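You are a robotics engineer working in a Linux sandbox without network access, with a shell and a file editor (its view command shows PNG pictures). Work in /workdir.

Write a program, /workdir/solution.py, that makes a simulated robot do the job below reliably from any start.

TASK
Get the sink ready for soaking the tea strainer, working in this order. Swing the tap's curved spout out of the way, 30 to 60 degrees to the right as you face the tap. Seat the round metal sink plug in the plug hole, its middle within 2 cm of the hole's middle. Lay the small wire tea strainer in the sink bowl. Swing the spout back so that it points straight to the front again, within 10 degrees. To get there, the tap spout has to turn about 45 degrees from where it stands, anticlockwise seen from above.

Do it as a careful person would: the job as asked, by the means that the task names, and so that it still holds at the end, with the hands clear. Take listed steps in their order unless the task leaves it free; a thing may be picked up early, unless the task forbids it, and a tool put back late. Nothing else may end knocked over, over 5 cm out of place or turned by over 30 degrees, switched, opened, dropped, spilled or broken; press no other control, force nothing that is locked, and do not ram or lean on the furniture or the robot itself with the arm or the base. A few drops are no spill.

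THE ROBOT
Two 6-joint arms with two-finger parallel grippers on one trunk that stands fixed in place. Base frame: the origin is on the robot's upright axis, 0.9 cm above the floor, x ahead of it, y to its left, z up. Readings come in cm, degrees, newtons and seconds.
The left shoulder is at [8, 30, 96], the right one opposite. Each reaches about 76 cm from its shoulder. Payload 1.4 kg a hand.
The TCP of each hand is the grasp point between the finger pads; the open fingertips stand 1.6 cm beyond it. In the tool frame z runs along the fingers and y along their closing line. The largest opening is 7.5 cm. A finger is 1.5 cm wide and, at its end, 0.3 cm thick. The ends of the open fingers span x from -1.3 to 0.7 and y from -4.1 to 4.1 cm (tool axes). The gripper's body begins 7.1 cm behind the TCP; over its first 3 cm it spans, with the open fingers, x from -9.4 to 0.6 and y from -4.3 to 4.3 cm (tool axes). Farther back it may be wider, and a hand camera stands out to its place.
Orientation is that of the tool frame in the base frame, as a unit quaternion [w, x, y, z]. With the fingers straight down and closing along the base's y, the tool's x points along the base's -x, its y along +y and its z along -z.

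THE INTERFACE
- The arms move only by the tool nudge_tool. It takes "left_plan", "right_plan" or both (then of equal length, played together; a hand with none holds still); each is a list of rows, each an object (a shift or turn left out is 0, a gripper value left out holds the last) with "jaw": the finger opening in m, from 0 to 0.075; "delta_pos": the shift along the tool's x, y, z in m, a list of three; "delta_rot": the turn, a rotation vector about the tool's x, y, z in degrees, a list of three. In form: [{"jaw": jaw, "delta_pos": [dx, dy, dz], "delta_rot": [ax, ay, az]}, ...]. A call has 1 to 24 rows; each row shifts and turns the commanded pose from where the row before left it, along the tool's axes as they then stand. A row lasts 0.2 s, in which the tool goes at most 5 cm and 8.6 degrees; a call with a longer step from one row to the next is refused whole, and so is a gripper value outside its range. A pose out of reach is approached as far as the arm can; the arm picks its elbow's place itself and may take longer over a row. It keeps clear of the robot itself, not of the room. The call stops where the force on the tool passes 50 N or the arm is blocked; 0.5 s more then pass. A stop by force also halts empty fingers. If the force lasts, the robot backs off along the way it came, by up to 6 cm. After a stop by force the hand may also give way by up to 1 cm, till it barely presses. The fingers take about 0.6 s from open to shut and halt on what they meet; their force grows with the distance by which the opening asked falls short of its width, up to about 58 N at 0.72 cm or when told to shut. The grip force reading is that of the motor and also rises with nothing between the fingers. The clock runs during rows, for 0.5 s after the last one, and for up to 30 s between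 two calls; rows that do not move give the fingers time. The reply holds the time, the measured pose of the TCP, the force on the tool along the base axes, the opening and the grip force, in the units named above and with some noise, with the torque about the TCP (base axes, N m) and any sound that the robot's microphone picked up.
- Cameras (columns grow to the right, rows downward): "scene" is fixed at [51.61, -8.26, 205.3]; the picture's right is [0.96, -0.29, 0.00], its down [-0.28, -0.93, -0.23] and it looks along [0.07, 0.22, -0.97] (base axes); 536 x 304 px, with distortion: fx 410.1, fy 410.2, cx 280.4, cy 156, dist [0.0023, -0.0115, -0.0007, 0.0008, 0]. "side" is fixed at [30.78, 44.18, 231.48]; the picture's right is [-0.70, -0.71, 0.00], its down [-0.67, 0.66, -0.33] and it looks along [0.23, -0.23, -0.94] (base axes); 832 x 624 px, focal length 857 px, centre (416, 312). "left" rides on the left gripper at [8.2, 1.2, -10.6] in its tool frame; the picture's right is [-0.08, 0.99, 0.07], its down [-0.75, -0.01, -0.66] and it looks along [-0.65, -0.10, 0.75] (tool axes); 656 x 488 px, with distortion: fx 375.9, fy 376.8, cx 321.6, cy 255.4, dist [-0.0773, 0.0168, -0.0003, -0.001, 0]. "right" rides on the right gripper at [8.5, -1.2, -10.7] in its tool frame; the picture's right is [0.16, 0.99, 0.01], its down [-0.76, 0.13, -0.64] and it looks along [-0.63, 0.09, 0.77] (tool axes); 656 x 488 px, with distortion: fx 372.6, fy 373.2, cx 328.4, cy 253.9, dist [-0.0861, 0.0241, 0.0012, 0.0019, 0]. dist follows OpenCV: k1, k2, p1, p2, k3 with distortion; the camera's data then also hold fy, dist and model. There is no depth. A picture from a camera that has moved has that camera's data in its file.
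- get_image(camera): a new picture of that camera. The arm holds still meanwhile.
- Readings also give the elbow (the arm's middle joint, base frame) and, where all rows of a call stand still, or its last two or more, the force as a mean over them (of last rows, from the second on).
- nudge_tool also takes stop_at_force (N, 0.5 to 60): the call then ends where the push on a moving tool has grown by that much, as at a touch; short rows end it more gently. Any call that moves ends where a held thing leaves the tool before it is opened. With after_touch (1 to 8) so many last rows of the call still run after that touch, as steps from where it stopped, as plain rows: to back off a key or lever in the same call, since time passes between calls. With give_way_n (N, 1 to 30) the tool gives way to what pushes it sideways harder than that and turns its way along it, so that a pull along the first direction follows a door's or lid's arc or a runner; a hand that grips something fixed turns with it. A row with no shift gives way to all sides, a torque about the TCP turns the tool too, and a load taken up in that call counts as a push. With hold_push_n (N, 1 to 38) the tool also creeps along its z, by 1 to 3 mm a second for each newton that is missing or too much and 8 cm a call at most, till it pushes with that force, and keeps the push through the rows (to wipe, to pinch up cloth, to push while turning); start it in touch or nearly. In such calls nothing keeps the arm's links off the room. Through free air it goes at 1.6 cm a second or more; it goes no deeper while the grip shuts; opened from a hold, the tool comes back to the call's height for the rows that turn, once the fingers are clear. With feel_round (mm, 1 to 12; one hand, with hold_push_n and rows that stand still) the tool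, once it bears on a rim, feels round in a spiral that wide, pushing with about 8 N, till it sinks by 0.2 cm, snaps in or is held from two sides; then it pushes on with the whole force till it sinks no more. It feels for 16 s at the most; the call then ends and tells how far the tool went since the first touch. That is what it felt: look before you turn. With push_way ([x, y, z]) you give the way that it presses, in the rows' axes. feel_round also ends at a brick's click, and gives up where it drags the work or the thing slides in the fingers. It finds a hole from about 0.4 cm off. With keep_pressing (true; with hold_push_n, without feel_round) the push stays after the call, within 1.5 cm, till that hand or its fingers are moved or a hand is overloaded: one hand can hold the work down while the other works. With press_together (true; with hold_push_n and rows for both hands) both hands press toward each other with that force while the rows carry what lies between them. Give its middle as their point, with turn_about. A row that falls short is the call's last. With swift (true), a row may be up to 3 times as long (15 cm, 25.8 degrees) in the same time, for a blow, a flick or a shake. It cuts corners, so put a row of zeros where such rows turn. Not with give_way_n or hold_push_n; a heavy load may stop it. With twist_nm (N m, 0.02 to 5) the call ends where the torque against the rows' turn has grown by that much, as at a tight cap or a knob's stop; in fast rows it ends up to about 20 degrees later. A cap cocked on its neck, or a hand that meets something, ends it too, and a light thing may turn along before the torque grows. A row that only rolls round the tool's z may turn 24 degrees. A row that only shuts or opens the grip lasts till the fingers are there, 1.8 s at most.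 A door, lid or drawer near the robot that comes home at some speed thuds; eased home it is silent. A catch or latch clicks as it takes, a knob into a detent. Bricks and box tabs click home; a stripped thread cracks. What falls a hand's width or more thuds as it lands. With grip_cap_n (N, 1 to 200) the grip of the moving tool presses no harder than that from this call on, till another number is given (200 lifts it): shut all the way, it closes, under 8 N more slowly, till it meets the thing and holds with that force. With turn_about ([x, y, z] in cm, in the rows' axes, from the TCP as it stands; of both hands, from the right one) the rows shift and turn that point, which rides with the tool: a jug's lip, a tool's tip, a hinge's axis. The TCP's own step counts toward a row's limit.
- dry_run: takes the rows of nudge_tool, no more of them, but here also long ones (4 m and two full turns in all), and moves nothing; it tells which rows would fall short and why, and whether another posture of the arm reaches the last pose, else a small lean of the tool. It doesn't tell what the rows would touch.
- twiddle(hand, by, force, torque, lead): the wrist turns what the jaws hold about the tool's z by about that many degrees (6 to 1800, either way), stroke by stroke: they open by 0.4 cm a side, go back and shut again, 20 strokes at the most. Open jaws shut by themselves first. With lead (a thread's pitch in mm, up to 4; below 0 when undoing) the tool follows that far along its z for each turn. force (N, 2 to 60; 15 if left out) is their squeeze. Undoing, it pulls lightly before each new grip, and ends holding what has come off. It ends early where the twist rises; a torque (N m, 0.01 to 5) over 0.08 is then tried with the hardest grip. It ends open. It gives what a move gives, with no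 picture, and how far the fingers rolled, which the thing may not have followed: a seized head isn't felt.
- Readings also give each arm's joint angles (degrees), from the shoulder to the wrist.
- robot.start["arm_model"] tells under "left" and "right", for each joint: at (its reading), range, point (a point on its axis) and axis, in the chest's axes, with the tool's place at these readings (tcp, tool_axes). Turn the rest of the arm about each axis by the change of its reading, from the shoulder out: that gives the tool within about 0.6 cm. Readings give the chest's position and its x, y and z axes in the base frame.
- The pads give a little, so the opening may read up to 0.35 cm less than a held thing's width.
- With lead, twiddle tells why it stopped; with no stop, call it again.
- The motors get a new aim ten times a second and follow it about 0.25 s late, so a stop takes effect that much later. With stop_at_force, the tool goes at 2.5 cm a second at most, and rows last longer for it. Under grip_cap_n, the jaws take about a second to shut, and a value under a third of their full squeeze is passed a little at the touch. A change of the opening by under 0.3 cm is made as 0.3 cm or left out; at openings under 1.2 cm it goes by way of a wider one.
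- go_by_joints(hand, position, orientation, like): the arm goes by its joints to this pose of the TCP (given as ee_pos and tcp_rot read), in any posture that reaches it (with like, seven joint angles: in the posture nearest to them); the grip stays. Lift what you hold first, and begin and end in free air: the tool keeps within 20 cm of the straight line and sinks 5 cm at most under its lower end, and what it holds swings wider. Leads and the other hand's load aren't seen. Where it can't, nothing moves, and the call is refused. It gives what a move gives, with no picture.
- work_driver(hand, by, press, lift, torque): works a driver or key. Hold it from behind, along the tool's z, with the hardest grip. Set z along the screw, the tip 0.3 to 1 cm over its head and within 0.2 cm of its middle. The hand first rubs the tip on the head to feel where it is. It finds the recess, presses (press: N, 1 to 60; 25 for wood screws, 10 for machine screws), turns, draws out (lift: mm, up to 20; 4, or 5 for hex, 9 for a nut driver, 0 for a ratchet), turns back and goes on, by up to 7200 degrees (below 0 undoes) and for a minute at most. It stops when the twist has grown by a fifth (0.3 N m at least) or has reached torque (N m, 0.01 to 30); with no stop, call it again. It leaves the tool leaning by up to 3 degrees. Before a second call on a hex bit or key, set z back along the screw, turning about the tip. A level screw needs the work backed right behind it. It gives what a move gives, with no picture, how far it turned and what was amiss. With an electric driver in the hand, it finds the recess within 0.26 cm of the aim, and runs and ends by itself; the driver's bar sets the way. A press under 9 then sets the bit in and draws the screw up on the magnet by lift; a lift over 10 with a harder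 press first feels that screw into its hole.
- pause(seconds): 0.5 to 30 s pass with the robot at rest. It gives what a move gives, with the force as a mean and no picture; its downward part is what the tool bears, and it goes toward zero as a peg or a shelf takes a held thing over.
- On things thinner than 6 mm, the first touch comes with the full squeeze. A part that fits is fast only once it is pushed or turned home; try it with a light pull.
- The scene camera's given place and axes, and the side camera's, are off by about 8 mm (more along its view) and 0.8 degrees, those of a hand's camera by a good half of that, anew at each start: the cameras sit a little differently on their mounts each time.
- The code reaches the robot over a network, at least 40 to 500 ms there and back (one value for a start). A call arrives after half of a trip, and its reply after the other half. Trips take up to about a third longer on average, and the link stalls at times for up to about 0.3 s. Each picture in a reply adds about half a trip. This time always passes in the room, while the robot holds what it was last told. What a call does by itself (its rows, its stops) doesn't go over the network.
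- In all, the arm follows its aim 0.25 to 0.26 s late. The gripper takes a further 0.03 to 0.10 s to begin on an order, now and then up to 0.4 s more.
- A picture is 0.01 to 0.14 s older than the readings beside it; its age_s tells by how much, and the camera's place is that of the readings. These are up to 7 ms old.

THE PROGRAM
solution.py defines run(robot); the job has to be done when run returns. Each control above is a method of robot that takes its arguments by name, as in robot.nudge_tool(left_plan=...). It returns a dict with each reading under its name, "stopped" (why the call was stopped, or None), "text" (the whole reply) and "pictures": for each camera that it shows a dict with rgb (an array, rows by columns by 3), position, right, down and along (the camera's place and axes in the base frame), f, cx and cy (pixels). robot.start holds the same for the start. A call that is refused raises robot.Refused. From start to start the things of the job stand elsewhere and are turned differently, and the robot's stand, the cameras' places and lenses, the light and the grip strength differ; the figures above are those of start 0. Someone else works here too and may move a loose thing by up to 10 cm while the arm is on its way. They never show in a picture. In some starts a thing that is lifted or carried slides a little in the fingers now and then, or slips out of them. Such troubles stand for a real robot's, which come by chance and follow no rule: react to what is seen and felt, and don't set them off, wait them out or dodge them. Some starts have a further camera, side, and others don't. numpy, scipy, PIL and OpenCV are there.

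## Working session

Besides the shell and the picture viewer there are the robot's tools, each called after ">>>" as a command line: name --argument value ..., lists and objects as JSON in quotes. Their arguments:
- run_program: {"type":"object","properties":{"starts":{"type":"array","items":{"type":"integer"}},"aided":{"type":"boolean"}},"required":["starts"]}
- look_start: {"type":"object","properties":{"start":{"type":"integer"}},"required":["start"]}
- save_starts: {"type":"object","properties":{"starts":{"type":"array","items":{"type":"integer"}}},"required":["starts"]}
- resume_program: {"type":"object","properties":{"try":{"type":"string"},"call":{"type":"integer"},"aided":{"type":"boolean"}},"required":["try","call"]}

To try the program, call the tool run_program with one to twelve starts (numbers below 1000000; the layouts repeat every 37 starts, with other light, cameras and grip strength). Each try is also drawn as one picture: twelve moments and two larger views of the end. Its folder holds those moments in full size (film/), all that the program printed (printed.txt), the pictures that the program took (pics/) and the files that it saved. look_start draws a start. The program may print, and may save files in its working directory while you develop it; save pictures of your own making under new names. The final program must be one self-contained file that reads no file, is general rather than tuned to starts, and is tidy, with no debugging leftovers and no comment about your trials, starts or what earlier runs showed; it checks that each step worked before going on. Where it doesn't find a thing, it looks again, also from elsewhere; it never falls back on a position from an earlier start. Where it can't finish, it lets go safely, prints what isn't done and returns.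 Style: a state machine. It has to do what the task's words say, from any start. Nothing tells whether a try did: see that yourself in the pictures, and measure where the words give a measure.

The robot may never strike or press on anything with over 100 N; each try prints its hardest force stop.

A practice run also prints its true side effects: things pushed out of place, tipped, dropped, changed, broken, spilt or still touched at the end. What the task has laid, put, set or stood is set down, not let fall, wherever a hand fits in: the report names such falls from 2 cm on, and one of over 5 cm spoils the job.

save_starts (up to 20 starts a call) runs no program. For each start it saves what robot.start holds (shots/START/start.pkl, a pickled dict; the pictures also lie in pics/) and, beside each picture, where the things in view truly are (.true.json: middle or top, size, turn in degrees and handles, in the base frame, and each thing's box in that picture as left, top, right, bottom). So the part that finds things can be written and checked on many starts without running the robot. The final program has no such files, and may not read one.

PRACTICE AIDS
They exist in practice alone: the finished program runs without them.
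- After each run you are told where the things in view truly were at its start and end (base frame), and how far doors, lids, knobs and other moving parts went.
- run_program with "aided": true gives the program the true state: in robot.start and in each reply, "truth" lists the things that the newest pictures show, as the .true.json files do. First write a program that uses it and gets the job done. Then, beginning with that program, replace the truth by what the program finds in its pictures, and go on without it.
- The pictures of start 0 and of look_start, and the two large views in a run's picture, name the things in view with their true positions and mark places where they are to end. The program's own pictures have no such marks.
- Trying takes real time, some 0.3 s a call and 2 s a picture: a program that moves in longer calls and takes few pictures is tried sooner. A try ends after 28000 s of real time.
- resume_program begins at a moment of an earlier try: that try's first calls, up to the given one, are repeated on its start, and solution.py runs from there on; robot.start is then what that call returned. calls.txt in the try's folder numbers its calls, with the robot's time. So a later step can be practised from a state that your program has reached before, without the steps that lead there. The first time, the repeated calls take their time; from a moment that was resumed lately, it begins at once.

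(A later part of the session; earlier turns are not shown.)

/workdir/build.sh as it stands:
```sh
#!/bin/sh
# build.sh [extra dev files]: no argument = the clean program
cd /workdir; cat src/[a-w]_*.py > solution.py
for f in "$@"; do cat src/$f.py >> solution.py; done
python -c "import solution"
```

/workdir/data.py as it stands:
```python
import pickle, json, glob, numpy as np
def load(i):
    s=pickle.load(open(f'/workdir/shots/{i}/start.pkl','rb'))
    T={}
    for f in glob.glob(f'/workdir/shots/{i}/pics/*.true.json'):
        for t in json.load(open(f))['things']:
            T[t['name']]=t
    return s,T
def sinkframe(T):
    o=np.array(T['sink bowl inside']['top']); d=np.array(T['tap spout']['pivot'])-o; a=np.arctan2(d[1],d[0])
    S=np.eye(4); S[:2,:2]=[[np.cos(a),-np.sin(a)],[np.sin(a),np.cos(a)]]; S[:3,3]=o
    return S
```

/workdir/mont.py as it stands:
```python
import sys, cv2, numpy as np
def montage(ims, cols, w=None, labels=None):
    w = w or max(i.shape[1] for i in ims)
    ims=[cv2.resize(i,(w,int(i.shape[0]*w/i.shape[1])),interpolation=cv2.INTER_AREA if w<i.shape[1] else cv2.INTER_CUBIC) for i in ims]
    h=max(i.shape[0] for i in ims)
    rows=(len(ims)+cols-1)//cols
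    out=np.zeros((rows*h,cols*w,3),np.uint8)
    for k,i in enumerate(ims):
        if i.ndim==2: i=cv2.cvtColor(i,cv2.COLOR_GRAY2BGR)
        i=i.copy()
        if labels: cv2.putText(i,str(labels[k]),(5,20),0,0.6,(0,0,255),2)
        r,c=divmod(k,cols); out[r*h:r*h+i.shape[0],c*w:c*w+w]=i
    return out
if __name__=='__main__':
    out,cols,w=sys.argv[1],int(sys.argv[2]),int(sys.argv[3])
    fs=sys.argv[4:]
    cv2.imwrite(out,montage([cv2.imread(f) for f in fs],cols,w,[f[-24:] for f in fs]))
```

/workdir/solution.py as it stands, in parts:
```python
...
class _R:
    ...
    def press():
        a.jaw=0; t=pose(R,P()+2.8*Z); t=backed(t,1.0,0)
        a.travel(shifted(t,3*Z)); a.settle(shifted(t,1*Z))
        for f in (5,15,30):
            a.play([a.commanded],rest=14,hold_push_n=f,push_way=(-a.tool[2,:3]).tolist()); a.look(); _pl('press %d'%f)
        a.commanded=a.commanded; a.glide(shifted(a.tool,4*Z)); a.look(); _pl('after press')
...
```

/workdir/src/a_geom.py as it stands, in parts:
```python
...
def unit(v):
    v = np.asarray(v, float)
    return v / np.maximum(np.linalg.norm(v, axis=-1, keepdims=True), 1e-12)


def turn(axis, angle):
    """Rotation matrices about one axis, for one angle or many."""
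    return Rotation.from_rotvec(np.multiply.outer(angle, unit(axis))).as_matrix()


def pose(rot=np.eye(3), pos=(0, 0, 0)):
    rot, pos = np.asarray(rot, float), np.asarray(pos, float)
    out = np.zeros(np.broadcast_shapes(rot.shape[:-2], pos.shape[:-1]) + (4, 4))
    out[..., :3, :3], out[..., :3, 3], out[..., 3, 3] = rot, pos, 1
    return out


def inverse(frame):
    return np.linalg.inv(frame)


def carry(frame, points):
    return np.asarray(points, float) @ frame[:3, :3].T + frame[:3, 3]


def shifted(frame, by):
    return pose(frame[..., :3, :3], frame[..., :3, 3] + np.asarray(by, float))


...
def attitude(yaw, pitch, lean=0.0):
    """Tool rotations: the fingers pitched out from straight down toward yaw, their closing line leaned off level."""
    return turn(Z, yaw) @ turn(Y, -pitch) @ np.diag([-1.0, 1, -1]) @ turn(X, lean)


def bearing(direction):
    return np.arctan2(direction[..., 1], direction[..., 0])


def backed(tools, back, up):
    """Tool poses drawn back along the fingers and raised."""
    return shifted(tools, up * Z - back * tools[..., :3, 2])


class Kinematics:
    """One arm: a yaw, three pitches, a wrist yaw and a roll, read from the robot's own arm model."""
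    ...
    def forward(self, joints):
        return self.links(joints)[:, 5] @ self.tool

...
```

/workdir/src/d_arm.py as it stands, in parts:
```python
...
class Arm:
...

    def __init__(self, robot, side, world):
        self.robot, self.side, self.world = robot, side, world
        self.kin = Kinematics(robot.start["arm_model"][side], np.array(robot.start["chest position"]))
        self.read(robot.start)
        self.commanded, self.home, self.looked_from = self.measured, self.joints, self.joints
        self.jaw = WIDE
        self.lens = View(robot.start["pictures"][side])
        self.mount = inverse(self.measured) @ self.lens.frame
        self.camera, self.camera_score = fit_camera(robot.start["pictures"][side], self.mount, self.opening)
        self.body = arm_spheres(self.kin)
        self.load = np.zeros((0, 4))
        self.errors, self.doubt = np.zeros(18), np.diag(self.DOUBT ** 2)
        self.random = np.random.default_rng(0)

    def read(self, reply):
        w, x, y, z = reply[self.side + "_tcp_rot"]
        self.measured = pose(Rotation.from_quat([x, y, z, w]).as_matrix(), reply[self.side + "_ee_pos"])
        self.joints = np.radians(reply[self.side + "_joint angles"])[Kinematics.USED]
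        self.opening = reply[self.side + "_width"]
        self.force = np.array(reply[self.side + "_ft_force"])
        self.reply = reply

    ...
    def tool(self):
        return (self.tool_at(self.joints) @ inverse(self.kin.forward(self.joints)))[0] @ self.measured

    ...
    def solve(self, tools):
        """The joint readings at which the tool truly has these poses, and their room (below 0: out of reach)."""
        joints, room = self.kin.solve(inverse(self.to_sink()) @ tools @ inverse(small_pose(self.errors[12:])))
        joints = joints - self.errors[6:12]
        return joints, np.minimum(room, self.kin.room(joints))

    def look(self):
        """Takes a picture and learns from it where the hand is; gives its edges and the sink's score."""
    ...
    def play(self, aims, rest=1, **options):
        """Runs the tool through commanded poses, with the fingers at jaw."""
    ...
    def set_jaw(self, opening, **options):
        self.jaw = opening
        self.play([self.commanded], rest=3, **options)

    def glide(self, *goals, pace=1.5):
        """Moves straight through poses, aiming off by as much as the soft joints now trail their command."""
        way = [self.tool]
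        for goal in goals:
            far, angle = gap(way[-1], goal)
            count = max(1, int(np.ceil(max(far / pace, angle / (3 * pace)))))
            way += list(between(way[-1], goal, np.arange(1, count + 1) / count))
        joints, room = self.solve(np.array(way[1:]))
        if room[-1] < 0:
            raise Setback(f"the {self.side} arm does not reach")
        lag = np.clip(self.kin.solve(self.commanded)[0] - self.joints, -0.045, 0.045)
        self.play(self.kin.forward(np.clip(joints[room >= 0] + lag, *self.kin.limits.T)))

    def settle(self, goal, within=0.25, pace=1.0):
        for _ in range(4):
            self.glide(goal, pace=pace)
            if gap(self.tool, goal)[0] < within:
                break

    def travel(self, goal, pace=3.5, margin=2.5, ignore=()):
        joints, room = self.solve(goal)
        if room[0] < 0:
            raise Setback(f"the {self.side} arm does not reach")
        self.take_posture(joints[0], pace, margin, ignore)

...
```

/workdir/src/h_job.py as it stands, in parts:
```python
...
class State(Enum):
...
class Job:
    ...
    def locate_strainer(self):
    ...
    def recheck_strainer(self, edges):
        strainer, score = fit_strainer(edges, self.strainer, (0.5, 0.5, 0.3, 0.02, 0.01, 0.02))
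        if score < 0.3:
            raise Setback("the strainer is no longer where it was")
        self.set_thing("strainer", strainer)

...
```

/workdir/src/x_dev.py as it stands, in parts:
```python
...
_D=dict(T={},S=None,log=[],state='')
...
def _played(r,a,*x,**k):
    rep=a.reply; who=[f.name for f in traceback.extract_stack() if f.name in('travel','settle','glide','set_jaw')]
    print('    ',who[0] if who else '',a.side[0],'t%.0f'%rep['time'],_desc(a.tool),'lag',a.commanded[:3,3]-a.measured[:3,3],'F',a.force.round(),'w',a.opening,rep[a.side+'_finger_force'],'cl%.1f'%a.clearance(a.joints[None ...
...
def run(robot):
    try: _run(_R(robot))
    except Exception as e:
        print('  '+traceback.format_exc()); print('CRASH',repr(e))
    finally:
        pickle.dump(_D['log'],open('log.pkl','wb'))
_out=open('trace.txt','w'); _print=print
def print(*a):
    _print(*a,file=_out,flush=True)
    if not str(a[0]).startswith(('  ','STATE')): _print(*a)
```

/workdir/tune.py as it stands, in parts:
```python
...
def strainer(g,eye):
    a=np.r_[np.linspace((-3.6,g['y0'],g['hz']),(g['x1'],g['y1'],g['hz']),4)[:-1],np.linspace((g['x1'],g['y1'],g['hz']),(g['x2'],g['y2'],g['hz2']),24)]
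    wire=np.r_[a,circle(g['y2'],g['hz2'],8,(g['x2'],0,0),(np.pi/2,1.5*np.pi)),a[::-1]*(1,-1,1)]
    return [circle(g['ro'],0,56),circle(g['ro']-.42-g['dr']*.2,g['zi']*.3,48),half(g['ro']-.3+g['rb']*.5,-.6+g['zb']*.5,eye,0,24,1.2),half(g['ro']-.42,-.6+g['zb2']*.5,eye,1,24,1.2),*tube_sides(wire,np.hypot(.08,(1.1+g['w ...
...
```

```bash
cd /workdir; cat > src/x3.py <<'E'

def _pl(tag):
    p=_D['T']['plug']; print('  PLUG',tag,carry(inverse(_D['S']),p['centre']).round(2).tolist(),p['tilt'],p['foot_top_z'],p['yaw'])
def _exp(s):
    a=s.arm; R=attitude(0.0,0.6)
    def P(): return carry(inverse(_D['S']),_D['T']['plug']['centre'])-1.33*Z
    _pl('placed')
    def move(to,tilt=0,pause=0):
        a.jaw=4.5; t=pose(R,P()+2.7*Z); a.settle(backed(t,1,1.5)); a.settle(t); a.set_jaw(0,grip_cap_n=30)
        a.glide(shifted(a.tool,3.5*Z)); R2=attitude(0.0,0.6+tilt)
        for up in (1.0,0.5,0.2,0,0):
            a.glide(pose(R2,a.tool[:3,3]+to-P()+up*Z))
        _pl('before %s'%(to,)); a.set_jaw(4.5); _pl('   released'); a.read(s.robot.pause(seconds=2)); a.glide(backed(a.tool,2,2)); _pl('   left')
    for to,tilt in (((3,8,.25),0),((3,8,.3),.06),((3,0,.7),0),((3,0,.25),0),((3,0,.3),.06),((3,0,0),0),((3,0.6,.25),0),((3,0,.5),0)): move(np.array(to),tilt)
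    return State.DONE
Job.find_strainer=_exp
E
./build.sh x_dev x3
```

```text
(no output)
```

>>> run_program --starts '[21]' --aided true

```text
start 21: the program ran to its end; ended at 244 s after 163 calls; force stops 0; side effects: none; picture: runs/010_start21/film.png
truly, at the start (base frame, cm): tap spout middle [77.1, 13.6, 118.2], turned to 0.0 degrees (shut 0.0, open 60.0); plug middle [62.6, 12.6, 75.3], turned -91.0 degrees; kitchen sink plug hole top [64.4, 13.8, 74.0], turned -91.0 degrees; tea strainer middle [55.3, -19.0, 93.3], turned -154.0 degrees; sink bowl inside top [61.4, 13.9, 74.0], turned -91.0 degrees; sponge middle [40.2, -34.8, 92.6]; dish brush middle [56.2, -44.9, 92.9], turned 12.0 degrees; dish cloth middle [49.1, -73.8, 91.0], its own corners [[32.8, -58.7, 91.1], [34.0, -89.0, 91.1], [64.4, -88.3, 91.1], [63.2, -58.1, 91.1]], 100% lying open; top sink unit drawer middle [52.8, -63.9, 78.6], slid to 0.0 (shut 0.0, open 47.5)
truly, at the end (base frame, cm): tap spout middle [79.2, 8.2, 118.2], turned to 43.6 degrees (shut 0.0, open 60.0); plug middle [64.2, 13.8, 75.5], turned -54.0 degrees; kitchen sink plug hole top [64.4, 13.8, 74.0], turned -91.0 degrees; tea strainer middle [55.3, -19.0, 93.3], turned -154.0 degrees; sink bowl inside top [61.4, 13.9, 74.0], turned -91.0 degrees; sponge middle [40.2, -34.8, 92.6]; dish brush middle [56.2, -44.9, 92.9], turned 12.0 degrees; dish cloth middle [49.1, -73.8, 91.0], its own corners [[32.8, -58.7, 91.1], [34.0, -89.0, 91.1], [64.4, -88.3, 91.1], [63.2, -58.1, 91.1]], 100% lying open; top sink unit drawer middle [52.8, -63.9, 78.6], slid to 0.0 (shut 0.0, open 47.5)
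truly, parts that move: tap spout turns from 0 (shut) to 60 (open) degrees: 0 at the start, 0 to 43.6 on the way, 43.6 at the end; top sink unit drawer slides from 0 (shut) to 475 (open) mm: 0 at the start, 0 to 0 on the way, 0 at the end; tap lever turns from 0 (shut) to 40 (open) degrees: 0 at the start, 0 to 0 on the way, 0 at the end
Done.
```

```bash
cd /workdir && grep PLUG runs/010_start21/trace.txt | cut -c1-260
```

```text
  PLUG placed [3.1, -0.03, 1.5] 1 [74.1, 76.9] -56.0
  PLUG before [3.  8.  0.2] [3.13, 8.07, 1.7] 1 [74.3, 77.1] -56.0
  PLUG    released [2.93, 8.06, 1.3] 0 [74.0, 76.7] -56.0
  PLUG    left [2.93, 8.06, 1.3] 0 [74.0, 76.7] -56.0
  PLUG before [3.  8.  0.3] [2.93, 7.96, 2.0] 3 [74.4, 77.7] -56.0
  PLUG    released [2.93, 7.96, 1.3] 0 [74.0, 76.7] -55.0
  PLUG    left [2.93, 7.96, 1.3] 0 [74.0, 76.7] -55.0
  PLUG before [3.  0.  0.7] [3.1, -0.13, 2.0] 0 [74.6, 77.3] -55.0
  PLUG    released [3.1, -0.13, 1.5] 0 [74.1, 76.8] -55.0
  PLUG    left [3.1, -0.13, 1.5] 0 [74.1, 76.8] -55.0
  PLUG before [3.  0.  0.2] [3.0, 0.06, 1.5] 1 [74.1, 76.9] -55.0
  PLUG    released [3.0, 0.06, 1.5] 1 [74.1, 76.9] -55.0
  PLUG    left [3.0, 0.06, 1.5] 0 [74.1, 76.9] -55.0
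  PLUG before [3.  0.  0.3] [3.0, 0.06, 2.0] 4 [74.3, 77.7] -55.0
  PLUG    released [3.0, 0.06, 1.5] 2 [74.0, 77.0] -55.0
  PLUG    left [3.0, 0.06, 1.5] 2 [74.0, 77.0] -55.0
  PLUG before [3 0 0] [3.0, 0.06, 1.5] 2 [74.0, 77.1] -55.0
  PLUG    released [3.0, 0.06, 1.5] 2 [74.0, 77.1] -55.0
  PLUG    left [3.0, 0.06, 1.5] 2 [74.0, 77.1] -55.0
  PLUG before [3.  0.6 0.2] [2.98, 0.76, 1.9] 2 [74.3, 77.4] -55.0
  PLUG    released [2.89, 0.66, 1.3] 0 [74.0, 76.7] -55.0
  PLUG    left [2.89, 0.66, 1.3] 0 [74.0, 76.7] -55.0
  PLUG before [3.  0.  0.5] [2.8, -0.04, 1.5] 1 [74.1, 76.9] -54.0
  PLUG    released [2.8, -0.04, 1.5] 1 [74.1, 76.9] -54.0
  PLUG    left [2.8, -0.04, 1.5] 1 [74.1, 76.9] -54.0
```

```bash
cd /workdir && python - <<'E'
s=open('src/x_dev.py').read()
s=s.replace("""    rep=a.reply; who=""","""    rep=a.reply; _D.setdefault('moves',[]).append(dict(h=a.side,aims=a.kin.solve(np.array(x[0]))[0],cmd=a.kin.solve(a.commanded)[0][0],q=a.joints,qm=a.kin.solve(a.measured)[0][0],F=a.force,T=rep[a.side+'_torque'],jaw=a.jaw,text=rep['text'])); who=""")
s=s.replace("""open('log.pkl','wb'))""","""open('log.pkl','wb')); pickle.dump(_D.get('moves'),open('moves.pkl','wb'))""")
open('src/x_dev.py','w').write(s)
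E
cat > src/x3.py <<'E'

def _pl(tag):
    p=_D['T']['plug']; print('  PLUG',tag,carry(inverse(_D['S']),p['centre']).round(2).tolist(),p['tilt'],p['foot_top_z'],p['yaw'])
def _exp(s):
    a=s.arm; R=attitude(0.0,0.35)
    def P(): return carry(inverse(_D['S']),_D['T']['plug']['centre'])-1.33*Z
    _pl('placed')
    def move(to):
        a.jaw=4.5; t=pose(R,P()+2.7*Z); a.travel(backed(t,2,2)); a.settle(backed(t,1,1.5)); a.settle(t); a.set_jaw(0,grip_cap_n=50)
        a.glide(shifted(a.tool,3.5*Z))
        for up in (1.0,0.5,0.2,0,0):
            a.glide(pose(R,a.tool[:3,3]+to-P()+up*Z))
        _pl('PUSH'); q=a.joints
        J=(a.kin.forward(q+1e-4*np.eye(6))[:,2,3]-a.kin.forward(q)[0,2,3])/1e-4/100
        for f in (3,6,10,15,20,26,15,5,0,-3,-5,-7):
            qc=q-J*f/np.array([80,80,80,20,10,10])
            a.play(a.kin.forward(np.linspace(a.kin.solve(a.commanded)[0][0],qc,8))); _pl('push %d'%f)
        for up in (1.0,0.5,0.2,0,0):
            a.glide(pose(R,a.tool[:3,3]+to-P()+up*Z))
        a.set_jaw(4.5); _pl('   released'); a.glide(backed(a.tool,2,2)); _pl('   left')
    move(np.array((3,0,.15)))
    return State.DONE
Job.find_strainer=_exp
E
./build.sh x_dev x3
```

```text
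(no output)
```

>>> run_program --starts '[21]' --aided true

```text
start 21: the program ran to its end; ended at 76 s after 39 calls; force stops 0; side effects: none; picture: runs/011_start21/film.png
truly, at the start (base frame, cm): tap spout middle [77.1, 13.6, 118.2], turned to 0.0 degrees (shut 0.0, open 60.0); plug middle [62.6, 12.6, 75.3], turned -91.0 degrees; kitchen sink plug hole top [64.4, 13.8, 74.0], turned -91.0 degrees; tea strainer middle [55.3, -19.0, 93.3], turned -154.0 degrees; sink bowl inside top [61.4, 13.9, 74.0], turned -91.0 degrees; sponge middle [40.2, -34.8, 92.6]; dish brush middle [56.2, -44.9, 92.9], turned 12.0 degrees; dish cloth middle [49.1, -73.8, 91.0], its own corners [[32.8, -58.7, 91.1], [34.0, -89.0, 91.1], [64.4, -88.3, 91.1], [63.2, -58.1, 91.1]], 100% lying open; top sink unit drawer middle [52.8, -63.9, 78.6], slid to 0.0 (shut 0.0, open 47.5)
truly, at the end (base frame, cm): tap spout middle [79.2, 8.1, 118.2], turned to 44.2 degrees (shut 0.0, open 60.0); plug middle [64.0, 13.9, 75.5], turned -61.0 degrees; kitchen sink plug hole top [64.4, 13.8, 74.0], turned -91.0 degrees; tea strainer middle [55.3, -19.0, 93.3], turned -154.0 degrees; sink bowl inside top [61.4, 13.9, 74.0], turned -91.0 degrees; sponge middle [40.2, -34.8, 92.6]; dish brush middle [56.2, -44.9, 92.9], turned 12.0 degrees; dish cloth middle [49.1, -73.8, 91.0], its own corners [[32.8, -58.7, 91.1], [34.0, -89.0, 91.1], [64.4, -88.3, 91.1], [63.2, -58.1, 91.1]], 100% lying open; top sink unit drawer middle [52.8, -63.9, 78.6], slid to 0.0 (shut 0.0, open 47.5)
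truly, parts that move: tap spout turns from 0 (shut) to 60 (open) degrees: 0 at the start, 0 to 44.2 on the way, 44.2 at the end; top sink unit drawer slides from 0 (shut) to 475 (open) mm: 0 at the start, 0 to 0 on the way, 0 at the end; tap lever turns from 0 (shut) to 40 (open) degrees: 0 at the start, 0 to 0 on the way, 0 at the end
FIND_STRAINER: the left arm does not reach
FIND_STRAINER: the left arm does not reach
FIND_STRAINER: the left arm does not reach
FIND_STRAINER: the left arm does not reach
FIND_STRAINER: the left arm does not reach
FIND_STRAINER: the left arm does not reach
FIND_STRAINER: the left arm does not reach
FIND_STRAINER: the left arm does not reach
FIND_STRAINER: the left arm does not reach
Not done: laying the strainer in the bowl; swinging the spout back.
```

```bash
cd /workdir && sed -n '/PLUG PUSH/,$p' runs/011_start21/trace.txt | cut -c1-260
```

```text
(no output)
```

```bash
cd /workdir && python - <<'E'
from data import *
o=[]
for i in range(37):
    s,T=load(i); h=np.array(T['kitchen sink plug hole']['top']) if 'kitchen sink plug hole' in T else (sinkframe(T)@[3,0,0,1])[:3]
    p=np.array(T['plug']['centre'])
    o.append((round(min(np.hypot(h[0]-8,h[1]-y) for y in(30,-30))),i,round(np.linalg.norm((p-h)[:2]),1),round(p[2]-h[2],1)))
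print([tuple(map(float,x)) for x in sorted(o)])
E
```

```text
[(53.0, 5.0, 11.7, 1.3), (53.0, 19.0, 7.9, 1.3), (53.0, 23.0, 2.9, 1.4), (55.0, 7.0, 4.4, 1.3), (56.0, 22.0, 13.7, 1.3), (56.0, 25.0, 14.9, 1.3), (57.0, 11.0, 8.5, 1.3), (57.0, 17.0, 17.9, 1.3), (57.0, 26.0, 18.4, 1.3), (57.0, 36.0, 15.8, 1.4), (58.0, 0.0, 11.8, 1.4), (58.0, 1.0, 16.0, 1.3), (58.0, 10.0, 11.1, 1.4), (58.0, 12.0, 14.9, 1.3), (58.0, 20.0, 3.6, 1.4), (58.0, 27.0, 8.8, 1.3), (58.0, 29.0, 5.4, 1.4), (58.0, 33.0, 14.0, 1.3), (58.0, 35.0, 22.7, 1.3), (59.0, 8.0, 16.6, 1.3), (59.0, 9.0, 11.3, 1.3), (59.0, 13.0, 11.0, 1.3), (59.0, 21.0, 2.2, 1.3), (59.0, 32.0, 10.4, 1.3), (60.0, 4.0, 8.7, 1.3), (60.0, 15.0, 22.2, 1.4), (60.0, 16.0, 7.5, 1.4), (60.0, 30.0, 5.9, 1.3), (60.0, 31.0, 13.3, 1.3), (61.0, 3.0, 18.1, 1.3), (61.0, 6.0, 7.4, 1.4), (62.0, 14.0, 2.3, 1.4), (62.0, 18.0, 13.2, 1.3), (62.0, 28.0, 9.7, 1.4), (63.0, 2.0, 3.5, 1.3), (63.0, 24.0, 13.0, 1.4), (65.0, 34.0, 15.2, 1.3)]
```

```bash
cd /workdir && grep -A14 'STATE seat_plug' runs/008_start5/trace.txt | cut -c1-150; sed -i 's/R=attitude(0.0,0.35)/R=attitude(bearing(HOLE-a.foot),0.3)/' src/x3.py; ./build.sh x_dev x3
```

```text
STATE seat_plug
   plan left 0.0 [ 1.2 11.5  2.5] y-4 p20 l0
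   plan right inf 
     travel l t51 [-0.1 11.5  9.9] y-4 p20 l1 lag [ 0.   0.  -0.6] F [-1. -3. -0.] w 4.52 0.2 cl2.4 
   look 5 0.80 [-0.5 11.4  9.7] y-4 p20 l0
   FOUND plug 0.72 [ 1.1 11.5  0. ] truth (array([ 1. , 11.6, -0.1]), 0)
     settle l t53 [ 0.5 11.6  4.9] y-4 p20 l-0 lag [ 0.2  0.2 -0.5] F [ -4. -10.   0.] w 4.52 0.1 cl3.4 
     settle l t54 [ 1.  11.7  4.9] y-4 p21 l0 lag [ 0.2 -0.1 -0.4] F [-2. -8.  1.] w 4.52 0.1 cl3.8 
     settle l t55 [ 0.8 11.5  5. ] y-4 p20 l-0 lag [ 0.2 -0.1 -0.3] F [-2. -4.  0.] w 4.52 0.0 cl3.6 
     settle l t57 [ 1.2 11.6  3.3] y-4 p20 l-0 lag [ 0.2 -0.3 -0.9] F [-2. -3.  2.] w 4.52 0.2 cl4.0 
     settle l t58 [ 1.1 11.4  2.4] y-4 p20 l0 lag [ 0.2 -0.2 -0.6] F [-0.  1.  2.] w 4.52 0.1 cl3.9 
     set_jaw l t60 [ 1.2 11.4  2.4] y-4 p20 l0 lag [ 0.1 -0.2 -0.6] F [-2. -8.  1.] w 1.9 28.4 cl4.0 
     glide l t62 [ 0.4 11.   2.8] y-4 p18 l-1 lag [0.3 0.6 1.5] F [-0.  0. -3.] w 1.9 28.0 cl3.5 
     travel l t65 [ 2.5 -0.   4.2] y-0 p19 l-0 lag [0.3 0.4 0.9] F [ 3.  7. -3.] w 1.9 28.1 cl5.4 
   look 6 0.47 [2.4 0.3 4.2] y-0 p19 l-1
```

>>> run_program --starts '[5]' --aided true

```text
start 5: the program ran to its end; ended at 138 s after 70 calls; force stops 0; side effects: none; picture: runs/012_start5/film.png
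truly, at the start (base frame, cm): tap spout middle [40.6, 86.4, 119.0], turned to 0.0 degrees (shut 0.0, open 60.0); plug middle [22.3, 82.3, 76.1], turned -57.0 degrees; kitchen sink plug hole top [32.5, 76.6, 74.8], turned -39.0 degrees; tea strainer middle [50.6, 40.8, 94.2], turned -117.0 degrees; sink bowl inside top [30.6, 74.2, 74.8], turned -39.0 degrees; sponge middle [58.8, 30.8, 93.4]; dish brush middle [69.8, 26.3, 93.8], turned 70.0 degrees
truly, at the end (base frame, cm): tap spout middle [46.1, 84.6, 119.0], turned to 43.2 degrees (shut 0.0, open 60.0); plug middle [32.5, 76.5, 76.2], turned -84.0 degrees; kitchen sink plug hole top [32.5, 76.6, 74.8], turned -39.0 degrees; tea strainer middle [50.6, 40.8, 94.2], turned -117.0 degrees; sink bowl inside top [30.6, 74.2, 74.8], turned -39.0 degrees; sponge middle [58.8, 30.8, 93.4]; dish brush middle [69.8, 26.3, 93.8], turned 70.0 degrees
truly, parts that move: tap spout turns from 0 (shut) to 60 (open) degrees: 0 at the start, 0 to 43.2 on the way, 43.2 at the end; tap lever turns from 0 (shut) to 40 (open) degrees: 0 at the start, 0 to 0 on the way, 0 at the end; left sink unit sink cupboard door turns from 0 (shut) to 94 (open) degrees: 0 at the start, 0 to 0 on the way, 0 at the end
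Done.
```

```bash
cd /workdir && sed -n '/PLUG PUSH/,$p' runs/012_start5/trace.txt | cut -c1-260
```

```text
  PLUG PUSH [2.98, -0.01, 1.5] 1 [74.9, 77.7] -82.0
      l t92 [3.1 0.1 2.7] y9 p17 l-0 lag [-0.4 -0.6 -1.1] F [-4. -6.  1.] w 1.9 45.5 cl4.7 
  PLUG push 3 [2.98, -0.01, 1.4] 0 [74.8, 77.5] -83.0
      l t94 [3.1 0.1 2.7] y9 p17 l-0 lag [-0.8 -1.1 -2.3] F [4. 5. 7.] w 1.9 45.0 cl4.7 
  PLUG push 6 [2.98, -0.01, 1.3] 0 [74.8, 77.5] -83.0
      l t97 [3.  0.1 2.5] y9 p17 l-0 lag [-1.3 -2.  -3.8] F [ 1.  2. 11.] w 1.9 44.6 cl4.6 
  PLUG push 10 [2.98, -0.01, 1.3] 0 [74.8, 77.5] -83.0
      l t99 [3.  0.1 2.4] y9 p17 l-0 lag [-2.  -3.2 -5.7] F [-2. -5. 13.] w 1.9 45.3 cl4.5 
  PLUG push 15 [2.98, -0.01, 1.3] 0 [74.8, 77.5] -83.0
      l t102 [2.9 0.1 2.1] y9 p17 l-0 lag [-2.7 -4.3 -7.2] F [ 1.  3. 19.] w 1.9 45.1 cl4.2 
  PLUG push 20 [2.98, -0.01, 1.3] 0 [74.8, 77.5] -83.0
      l t104 [2.9 0.  2. ] y9 p17 l-0 lag [-3.7 -5.8 -9.2] F [-2. -3. 23.] w 1.9 45.1 cl4.2 
  PLUG push 26 [2.98, -0.01, 1.3] 0 [74.8, 77.5] -83.0
      l t107 [3.  0.2 2.2] y9 p17 l-0 lag [-1.9 -3.2 -5.4] F [ 1.  3. 14.] w 1.9 45.1 cl4.2 
  PLUG push 15 [2.98, -0.01, 1.3] 0 [74.8, 77.5] -83.0
      l t109 [3.1 0.1 2.3] y9 p17 l0 lag [-0.7 -1.  -1.6] F [ 1. -0.  4.] w 1.9 44.4 cl4.5 
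  PLUG push 5 [2.98, -0.01, 1.3] 0 [74.8, 77.5] -83.0
      l t112 [3.1 0.1 2.5] y9 p17 l0 lag [-0.   0.1  0.4] F [-3. -4. -2.] w 1.9 44.8 cl4.6 
  PLUG push 0 [2.84, 0.0, 1.4] 0 [74.9, 77.6] -83.0
      l t114 [3.4 0.2 3.4] y9 p18 l-0 lag [0.2 0.4 0.7] F [-2. -3. -2.] w 1.9 45.3 cl5.3 
  PLUG push -3 [3.2, 0.04, 2.3] 1 [75.7, 78.5] -83.0
      l t117 [3.9 0.2 4.3] y9 p19 l0 lag [0.1 0.4 0.8] F [-1. -1. -2.] w 1.9 45.2 cl6.1 
  PLUG push -5 [3.7, 0.06, 3.2] 2 [76.5, 79.5] -83.0
      l t119 [4.3 0.2 5.2] y9 p20 l0 lag [0.1 0.4 0.8] F [-1. -1. -1.] w 1.9 44.6 cl6.1 
  PLUG push -7 [4.14, 0.16, 4.1] 3 [77.3, 80.5] -83.0
     glide l t121 [3.6 0.2 4.7] y9 p19 l-0 lag [-0.1  0.  -0.4] F [4. 6. 1.] w 1.9 44.9 cl6.3 
     glide l t122 [3.2 0.2 3.3] y9 p17 l-0 lag [-0.1  0.  -0.6] F [-3. -5. -0.] w 1.9 44.5 cl5.2 
     glide l t123 [3.3 0.2 3. ] y9 p17 l-0 lag [-0.2 -0.1 -0.8] F [-4. -8.  1.] w 1.9 44.6 cl4.9 
     glide l t124 [3.2 0.1 2.4] y9 p17 l-0 lag [-0.2 -0.2 -0.7] F [3. 3. 3.] w 1.9 45.6 cl4.4 
     glide l t125 [3.2 0.1 2.4] y9 p17 l-0 lag [-0.3 -0.2 -0.7] F [-1. -3.  1.] w 1.9 45.2 cl4.5 
     set_jaw l t127 [3.1 0.1 2.4] y9 p17 l0 lag [-0.2 -0.1 -0.7] F [-5. -7.  1.] w 4.49 0.0 cl4.4 
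  PLUG    released [2.98, -0.01, 1.3] 0 [74.8, 77.5] -84.0
     glide l t129 [ 2.2 -0.   4.8] y9 p16 l0 lag [-0.   0.2  0.8] F [ 4.  5. -1.] w 4.49 0.0 cl5.6 
  PLUG    left [2.98, -0.01, 1.4] 0 [74.8, 77.5] -84.0
      l t138 [-39.3 -31.   14.1] y-53 p3 l-0 lag [-0.3  0.1 -0.3] F [0. 1. 2.] w 4.49 0.0 cl2.0 
Done.
```

```bash
cd /workdir; cat > t16.py <<'E'
from dev import *
M=pickle.load(open('runs/012_start5/moves.pkl','rb'))
print(M[3]['text'])
for a,b in zip(M[:45],M[1:]):
    print(np.degrees(b['q']-a['q']).round(1),np.degrees(b['cmd']-b['qm']).round(2),np.degrees(b['q']-b['qm']).round(1))
E
python t16.py
```

```text
time: 16.0
left_ee_pos: [32.66, 74.31, 112.82]
left_tcp_rot: [0.626, -0.331, 0.646, 0.284]
left_ft_force: [-2.2, -2.9, -1.7]
left_torque: [-0.03, 0.03, -0.06]
left_width: 7.51
left_finger_force: 0.0
left_joint angles: [-62.7, 2.7, 0.0, 109.8, -19.3, 78.8, 2.2]
left_elbow: [7.51, 32.9, 122.4]
right_ee_pos: [39.62, -30.0, 88.41]
right_tcp_rot: [-0.001, -0.004, 1.0, -0.003]
right_ft_force: [-0.6, 0.0, -0.2]
right_torque: [0.01, -0.01, 0.01]
right_width: 7.51
right_finger_force: 0.2
right_joint angles: [0.2, 26.8, 0.0, 93.4, 59.9, 90.4, -0.3]
right_elbow: [19.88, -29.89, 119.6]
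left joints allow a turn about the tool's z of: [120.0, -110.0]
chest position: [0.01, 0.01, 96.0]
chest axes: [[1.0, 0.0, 0.0], [0.0, 1.0, 0.0], [0.0, 0.0, 1.0]]
[-33.3  -8.2  -9.4  -6.6 -10.2 -19.3] [ 0.07 -0.32 -0.21 -0.53  0.05  0.02] [-0.1 -0.1  0.2 -0.1 -0.   0. ]
[ -3.9   8.9  36.  -92.5 -17.4   3. ] [-0.12  0.62  0.57 -0.6  -0.23  0.44] [-0.   0.1 -0.  -0.  -0.   0.1]
[ 0.5  6.7 -4.2 -0.9  0.1  0.4] [ 0.18  0.8  -0.99 -0.15  0.33  0.36] [ 0.  -0.  -0.   0.1 -0.   0.1]
[ 0.2  0.5 -2.1  0.4  0.6  0.1] [ 0.27  0.6  -0.44 -0.29  0.45  0.11] [ 0.   0.   0.   0.1  0.1 -0. ]
[ 1.   8.2 -8.8  0.2  0.8  0. ] [ 0.32  0.8  -0.82  0.45  0.49 -0.03] [ 0.   0.1 -0.1 -0.  -0.   0. ]
[ 0.2  0.  -0.2  0.3  0.7 -0.4] [ 0.12  0.67 -0.64  0.32 -0.26  0.37] [ 0.  -0.  -0.1  0.1 -0.1  0. ]
[ 28.6  30.4 -44.6  14.5  72.5  -0.1] [ 0.36  1.24 -0.97 -0.12 -0.71  0.28] [ 0.1  0.   0.  -0.1  0.1 -0.1]
[ 0.   0.3 -0.4  0.   0.   0. ] [ 0.51  1.47 -0.98 -0.5  -1.36  0.15] [ 0.   0.1  0.  -0.2  0.  -0.2]
[ 0.3  0.4 -0.2 -0.3 -0.8  0. ] [ 0.25  0.97 -0.76 -0.04 -0.64  0.37] [ 0.1 -0.   0.  -0.1 -0.   0. ]
[ 7.2 -6.4 12.4 -5.1  6.6  0.1] [ 0.15 -0.8   0.3  -0.21  0.25  0.07] [-0.   0.1 -0.1  0.  -0.  -0. ]
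[-22.6 -43.7   1.   89.4 -73.8  21.2] [ 0.19 -0.12 -0.63  0.51 -0.08  0.43] [ 0.1  0.1 -0.1  0.1  0.1  0. ]
[ -2.4  37.8   0.2   1.4   0.3 -35.8] [ 0.01  0.87  0.11  0.01  0.23 -0.18] [ 0.   0.  -0.1 -0.   0.  -0. ]
[-12.2  19.7  -4.  -24.5  14.6 -73.3] [-0.09  1.16 -0.55 -0.06  0.43 -0.28] [ 0.  -0.   0.1 -0.1  0.1  0. ]
[ -9.6   7.6 -14.   -2.3 -11.1  87.6] [-0.13  1.16 -0.43  0.   -0.28  0.27] [-0.   0.1  0.  -0.   0.   0. ]
[-0.4  8.1 -4.8 -1.9 -0.6 -0.2] [-0.17  1.18 -0.88  0.03 -0.2  -0.09] [-0.   0.2 -0.3  0.3 -0.  -0.1]
[ 0.   2.9 -1.  -3.2  0.1  0. ] [-0.17  0.94  0.24 -0.11 -0.18 -0.32] [ 0.  0. -0.  0. -0. -0.]
[-0.1 -0.1  1.1 -0.4 -0.1 -0.4] [-0.13  1.06 -0.37  0.6  -0.05 -0.15] [-0.   0.2 -0.4  0.2 -0.   0.1]
[ 0.   0.2 -0.3  0.3  0.1 -0.1] [-0.09  0.69  0.4  -0.05 -0.08 -0.11] [ 0.   0.   0.1 -0.1  0.   0. ]
[ 0.   0.  -2.4  4.5  0.   0.1] [-0.1  -0.41 -1.1   0.52 -0.13 -0.12] [ 0.   0.3 -0.7  0.5  0.   0.1]
[11.8 -4.7  7.5 -3.4 -2.2 -7.3] [ 0.16 -1.13  0.19 -0.18 -0.49 -0.29] [-0.   0.  -0.1  0.1 -0.  -0.1]
[ 0.5 -0.7  2.4 -2.7 -0.5 -0.1] [ 0.31 -1.39  0.63 -0.77 -0.2   0.14] [ 0.  -0.   0.1 -0.1  0.   0. ]
[ 0.1 -0.1  1.6 -2.5  0.1  0.1] [ 0.22 -0.48  0.16 -0.38 -0.06  0.36] [-0.   0.1 -0.1  0.1  0.   0.1]
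[ 0.1  0.2 -0.2  0.2  0.   0. ] [ 0.13  0.19 -0.08 -0.35  0.03  0.5 ] [-0.   0.2 -0.3  0.2 -0.  -0. ]
[ 0.   0.   0.  -0.3  0.   0.3] [ 0.05  0.63  0.08 -0.18  0.16  0.42] [ 0.   0.  -0.1  0.1 -0.   0. ]
[-0.1  0.4  0.4 -0.3  0.   0.1] [ 0.01  0.91 -0.52  0.45  0.4   0.2 ] [ 0.   0.1 -0.2  0.2  0.1 -0. ]
[-0.1  0.   0.   0.1  0.   0. ] [ 0.09  0.94 -0.55  0.34  0.34  0.18] [-0.   0.1 -0.2  0.1  0.  -0. ]
[ 0.  -4.3  0.3  5.6  0.   0.1] [-0.03 -0.83 -0.3   0.31  0.27  0.1 ] [-0.   0.1 -0.2  0.2 -0.   0.1]
[  3.4 -11.1   6.3   6.6   1.7 -39.4] [ 0.35 -0.94  0.59  0.19  0.6   0.01] [ 0.   0.   0.1 -0.1  0.1  0. ]
[ -2.9  14.9 -16.8   0.9   1.2  47.4] [-0.06  0.75 -0.15 -0.14  0.45  0.3 ] [ 0.1 -0.   0.   0.1  0.1 -0. ]
[-0.2  3.  -1.5 -1.   0.3  0.4] [-0.05  0.48  0.79 -0.81  0.38  0.19] [ 0.   0.1 -0.2  0.2  0.  -0. ]
[ 0.   2.2  1.5 -4.1  0.   0. ] [ 0.02  0.2   1.52 -1.08  0.42  0.09] [ 0.  -0.1  0.3 -0.3  0.   0. ]
[ 0.  -0.3  1.1 -1.2  0.  -0.1] [0.01 0.62 0.09 0.36 0.41 0.27] [ 0.   0.  -0.1 -0.   0.   0.1]
[ 0.  -0.4 -3.6  6.3  0.2  0. ] [-0.06 -0.46 -1.38  0.67  0.21  0.11] [-0.   0.1 -0.3  0.2 -0.  -0. ]
[-0.2  0.5 -2.4 -1.  -0.1 -0.1] [-0.12  0.34  0.07 -0.31  0.1  -0.11] [-0.  -0.1  0.1 -0.1  0.  -0. ]
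[ 0.   0.   4.2 -3.3 -0.1  0. ] [-0.14  1.17 -1.47  0.97 -0.09 -0.37] [-0.   0.1 -0.2  0.1 -0.1 -0.1]
[ 0.   0.9 -1.4  0.9  0.  -0.4] [-0.23  1.32 -1.15  0.67 -0.11 -0.14] [ 0.   0.2 -0.2  0.2 -0.  -0. ]
[-0.1  0.5 -0.1 -0.1 -0.2  0. ] [-0.19  1.4  -1.5   0.61  0.03  0.03] [ 0.   0.2 -0.3  0.2 -0.  -0. ]
[ 0.  -0.1  0.1 -0.1  0.1  0.1] [-0.17  1.11 -0.85 -0.    0.16  0.14] [ 0.   0.1 -0.3  0.2  0.1  0. ]
[ 0.   0.2  0.  -0.2 -0.1  0. ] [-0.06  0.99  0.44  0.41  0.1  -0.08] [-0.1  0.1 -0.2  0.1 -0.1 -0.1]
[ 0.1 -0.3  0.8 -0.5  0.1  0.1] [-0.08  2.46  0.19  1.04  0.16 -0.11] [ 0.   0.2 -0.2  0.1  0.   0. ]
[ 0.   0.   0.2 -0.1  0.   0. ] [-0.06  3.94  0.69  1.52  0.24 -0.21] [ 0.   0.2 -0.3  0.2  0.  -0.1]
[-0.1  0.6 -1.   0.8  0.   0.1] [-0.01  5.13  2.8   0.88  0.39 -0.29] [-0.   0.1 -0.1  0.1  0.1 -0. ]
[ 0.  -0.3  1.3 -1.2  0.   0.1] [-0.07  7.21  2.56  2.21  0.37 -0.42] [-0.1  0.  -0.  -0.  -0.1 -0. ]
[ 0.1  0.2 -0.1  0.2  0.   0. ] [-0.1   9.32  3.58  2.61  0.55 -0.43] [-0.   0.1 -0.3  0.2 -0.   0. ]
[-0.1  0.3 -1.   0.6  0.   0. ] [ 0.04  4.88  2.71  1.23  0.4  -0.24] [ 0.   0.  -0.   0.1  0.1  0.1]
```

```bash
cd /workdir
cat > t17.py <<'E'
from dev import *
for i in range(37):
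    s,T=load(i); S=sinkframe(T); t=T['tea strainer']; G=pose(turn(Z,np.radians(t['yaw'])),t['centre'])
    d=lambda p,y: round(np.hypot(p[0]-6,p[1]-y))
    print(i,'yaw%.0f'%np.degrees(bearing(S[:3,0])),'L',[d(carry(G,x*X),30) for x in(4.4,-1,-8)],'R',[d(carry(G,x*X),-30) for x in(4.4,-1,-8)],'plug',min(d(T['plug']['centre'],y) for y in(30,-30)),np.round(s['left_ee_pos']).astype(int),np.round(s['right_ee_pos']).astype(int))
k=Kinematics(s['arm_model']['left'],np.array(s['chest position'])); print(k.foot,k.lengths,np.degrees(k.limits).T,k.centre_in_tool)
E
python t17.py
```

```text
0 yaw2 L [73, 69, 65] R [67, 62, 55] plug 67 [ 31  30 103] [ 24 -46 103]
1 yaw-1 L [83, 78, 72] R [55, 54, 53] plug 44 [ 31  30 103] [ 24 -46 103]
2 yaw-5 L [77, 72, 65] R [65, 62, 58] plug 68 [ 30  30 103] [ 24 -46 103]
3 yaw-49 L [110, 105, 99] R [54, 49, 44] plug 74 [40 30 88] [ 30 -25  88]
4 yaw5 L [68, 72, 77] R [67, 67, 67] plug 68 [50 30 89] [ 31 -30  88]
5 yaw51 L [43, 47, 51] R [79, 85, 92] plug 55 [30 24 89] [ 40 -30  88]
6 yaw-0 L [74, 79, 85] R [53, 54, 55] plug 60 [ 31  30 103] [ 24 -46 103]
7 yaw40 L [64, 68, 73] R [86, 86, 86] plug 58 [30 24 88] [ 40 -30  88]
8 yaw4 L [69, 65, 59] R [55, 50, 44] plug 46 [ 31  30 103] [ 24 -46 103]
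9 yaw-3 L [74, 69, 62] R [58, 56, 54] plug 70 [ 31  30 103] [ 24 -46 103]
10 yaw-2 L [70, 76, 83] R [51, 54, 58] plug 67 [ 31  30 103] [ 24 -46 103]
11 yaw1 L [82, 79, 77] R [56, 58, 61] plug 59 [ 31  30 103] [ 24 -47 103]
12 yaw2 L [64, 68, 73] R [62, 61, 60] plug 50 [ 31  30 103] [ 24 -46 103]
13 yaw2 L [82, 77, 70] R [62, 59, 56] plug 61 [ 31  30 103] [ 24 -46 103]
14 yaw-2 L [64, 68, 74] R [49, 54, 61] plug 64 [ 31  30 103] [ 24 -46 103]
15 yaw2 L [81, 79, 76] R [63, 58, 51] plug 47 [ 31  30 103] [ 24 -46 103]
16 yaw-2 L [71, 76, 83] R [53, 57, 63] plug 56 [ 31  30 103] [ 24 -46 103]
17 yaw-0 L [78, 73, 66] R [59, 55, 50] plug 59 [50 30 88] [ 24 -46 103]
18 yaw-6 L [82, 77, 71] R [60, 55, 49] plug 58 [ 31  30 103] [ 24 -46 103]
19 yaw39 L [69, 65, 62] R [90, 91, 92] plug 48 [ 24  46 103] [ 40 -30  88]
20 yaw4 L [55, 59, 65] R [72, 73, 73] plug 60 [ 31  30 103] [ 24 -46 103]
21 yaw-1 L [68, 70, 73] R [46, 51, 58] plug 59 [ 31  30 103] [ 24 -46 103]
22 yaw4 L [69, 73, 79] R [58, 63, 69] plug 48 [50 30 88] [ 29 -38  88]
23 yaw39 L [72, 67, 60] R [97, 93, 89] plug 53 [ 24  46 103] [ 40 -30  88]
24 yaw-52 L [106, 111, 118] R [52, 58, 65] plug 62 [40 30 88] [ 30 -24  88]
25 yaw3 L [81, 75, 68] R [65, 63, 59] plug 58 [ 31  30 103] [ 24 -46 103]
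26 yaw1 L [73, 68, 61] R [56, 53, 49] plug 52 [ 30  30 103] [ 24 -46 103]
27 yaw7 L [65, 69, 75] R [58, 58, 58] plug 65 [50 30 88] [ 31 -30  88]
28 yaw-5 L [71, 72, 74] R [55, 60, 66] plug 70 [ 31  30 103] [ 24 -46 103]
29 yaw0 L [77, 76, 75] R [57, 60, 65] plug 55 [ 30  30 103] [ 24 -47 103]
30 yaw3 L [81, 78, 74] R [59, 60, 63] plug 59 [50 30 89] [ 29 -38  88]
31 yaw-1 L [72, 70, 68] R [56, 50, 44] plug 62 [ 31  30 103] [ 24 -46 103]
32 yaw0 L [85, 83, 80] R [64, 59, 52] plug 57 [ 31  30 103] [ 24 -46 103]
33 yaw2 L [71, 66, 60] R [66, 61, 55] plug 55 [ 31  30 103] [ 24 -46 103]
34 yaw-7 L [68, 73, 79] R [41, 45, 51] plug 62 [ 30  30 103] [ 24 -46 103]
35 yaw-1 L [61, 66, 73] R [65, 68, 72] plug 49 [ 31  30 103] [ 24 -46 103]
36 yaw6 L [75, 77, 81] R [61, 59, 57] plug 54 [50 30 89] [ 29 -38  88]
[ 5.98 30.   91.91] [26.4  25.23  7.4 ] [[-148.    -88.     15.48  -88.      2.   -118.  ]
 [ 173.    118.    175.     88.    178.    118.  ]] [ -4.41   0.   -16.64]
```

```bash
cd /workdir && python - <<'E'
s=open('src/d_arm.py').read()
s=s.replace("""        lag = np.clip(self.kin.solve(self.commanded)[0] - self.joints, -0.045, 0.045)
        self.play(self.kin.forward(np.clip(joints[room >= 0] + lag, *self.kin.limits.T)))
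""","""        joints, aims = joints[room >= 0], []
        lag = np.clip(self.kin.solve(self.commanded)[0] - self.kin.solve(self.measured)[0], -0.045, 0.045)[0]
        for posture, step in zip(joints, np.diff(joints, axis=0, prepend=self.kin.solve(self.measured)[0])):
            lag += np.clip(step / 0.012, -1, 1) * np.maximum(self.FRICTION - np.sign(step) * lag, 0)
            aims.append(posture + lag)
        self.play(self.kin.forward(np.clip(aims, *self.kin.limits.T)))

    def press_down(self, newtons):
        \"\"\"Pushes straight down for a moment, by winding each soft joint up as far as its share of the push needs.\"\"\"
        levers = (self.kin.forward(self.joints + 1e-4 * np.eye(6)) - self.kin.forward(self.joints))[:, 2, 3] / 1e-4
        pushes = newtons * np.array([0.3, 0.5, 0.7, 0.85, 1, 1, 1, 0.7, 0.4, 0.15])
        aims = self.joints - np.outer(pushes, levers / self.STIFFNESS)
        self.play(self.kin.forward(np.clip(aims, *self.kin.limits.T)))
""")
s=s.replace("""
    def __init__(self, robot, side, world):""","""    FRICTION = np.radians([0.15, 0.7, 0.4, 0.2, 0.2, 0.1])
    STIFFNESS = np.array([8000, 8000, 8000, 2000, 1000, 1000])

    def __init__(self, robot, side, world):""")
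s=s.replace("aiming off by as much as the soft joints now trail their command.","aiming ahead by as much as the soft joints trail their command.")
open('src/d_arm.py','w').write(s)
E
cat > src/x4.py <<'E'

def _st(tag):
    p=_D['T']['tea strainer']; print('  STR',tag,carry(inverse(_D['S']),p['centre']).round(2).tolist(),{k:v for k,v in p.items() if k not in('box','name','centre','size')})
def _exp(s):
    s.locate_strainer(); a=s.arm
    def attempt(kind,pitch,dyaw=0):
        s.locate_strainer(); yaw=bearing(s.strainer[:3,3]-a.foot)+dyaw; R=attitude(yaw,pitch)
        def goal():
            if kind=='outer': return pose(R,s.strainer[:3,3]-0.3*Z)
            side=unit(np.cross(s.strainer[:3,2],turn(Z,yaw)@X)); return pose(R,s.strainer[:3,3]+3.2*side)
        a.jaw=7.5 if kind=='outer' else 3.0
        print('  STR',kind,'rel yaw',np.degrees(yaw-bearing(s.strainer[:3,0])))
        a.travel(backed(goal(),3.5,3.5)); s.recheck_strainer(a.look()[0]); t=goal(); a.settle(backed(t,1,2.5),0.2); a.settle(t); _st('at'); a.look(); a.set_jaw(0,grip_cap_n=30); _st('grip %.2f'%a.opening)
        a.glide(shifted(t,4*Z)); a.look(); _st('lift'); a.settle(t); a.set_jaw(7.5 if kind=='outer' else 3.0); a.glide(backed(t,1,4)); _st('left')
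    attempt('outer',0.7); attempt('outer',0.6,0.5); attempt('rim',0.7); attempt('rim',0.4,0.3)
    return State.DONE
Job.swing_away=_exp
E
./build.sh x_dev x4
```

```text
(no output)
```

>>> run_program --starts '[14]' --aided true

```text
start 14: the program ran to its end; ended at 133 s after 68 calls; force stops 0; side effects: none; picture: runs/013_start14/film.png
truly, at the start (base frame, cm): tap spout middle [81.2, 15.4, 117.7], turned to 0.0 degrees (shut 0.0, open 60.0); plug middle [68.3, 13.6, 74.9], turned -85.0 degrees; kitchen sink plug hole top [68.5, 15.9, 73.5], turned -92.0 degrees; tea strainer middle [56.6, -13.9, 92.9], turned 176.0 degrees; sink bowl inside top [65.5, 16.0, 73.5], turned -92.0 degrees; sponge middle [49.7, -33.1, 92.1]; dish brush middle [58.1, -39.9, 92.5], turned 24.0 degrees; dish cloth middle [51.8, -71.5, 90.6], its own corners [[35.8, -56.2, 90.6], [36.5, -86.4, 90.6], [66.9, -86.3, 90.6], [66.2, -56.0, 90.6]], 100% lying open; top sink unit drawer middle [55.7, -61.7, 78.2], slid to 0.0 (shut 0.0, open 47.5)
truly, at the end (base frame, cm): tap spout middle [81.2, 15.4, 117.7], turned to 0.0 degrees (shut 0.0, open 60.0); plug middle [68.3, 13.6, 74.9], turned -85.0 degrees; kitchen sink plug hole top [68.5, 15.9, 73.5], turned -92.0 degrees; tea strainer middle [56.3, -13.3, 92.9], turned 178.0 degrees; sink bowl inside top [65.5, 16.0, 73.5], turned -92.0 degrees; sponge middle [49.7, -33.1, 92.1]; dish brush middle [58.1, -39.9, 92.5], turned 24.0 degrees; dish cloth middle [51.8, -71.5, 90.6], its own corners [[35.8, -56.2, 90.6], [36.5, -86.4, 90.6], [66.9, -86.3, 90.6], [66.2, -56.0, 90.6]], 100% lying open; top sink unit drawer middle [55.7, -61.7, 78.2], slid to 0.0 (shut 0.0, open 47.5)
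truly, parts that move: tap spout turns from 0 (shut) to 60 (open) degrees: 0 at the start, 0 to 0 on the way, 0 at the end; top sink unit drawer slides from 0 (shut) to 475 (open) mm: 0 at the start, 0 to 0 on the way, 0 at the end; tap lever turns from 0 (shut) to 40 (open) degrees: 0 at the start, 0 to 0 on the way, 0 at the end
Done.
```

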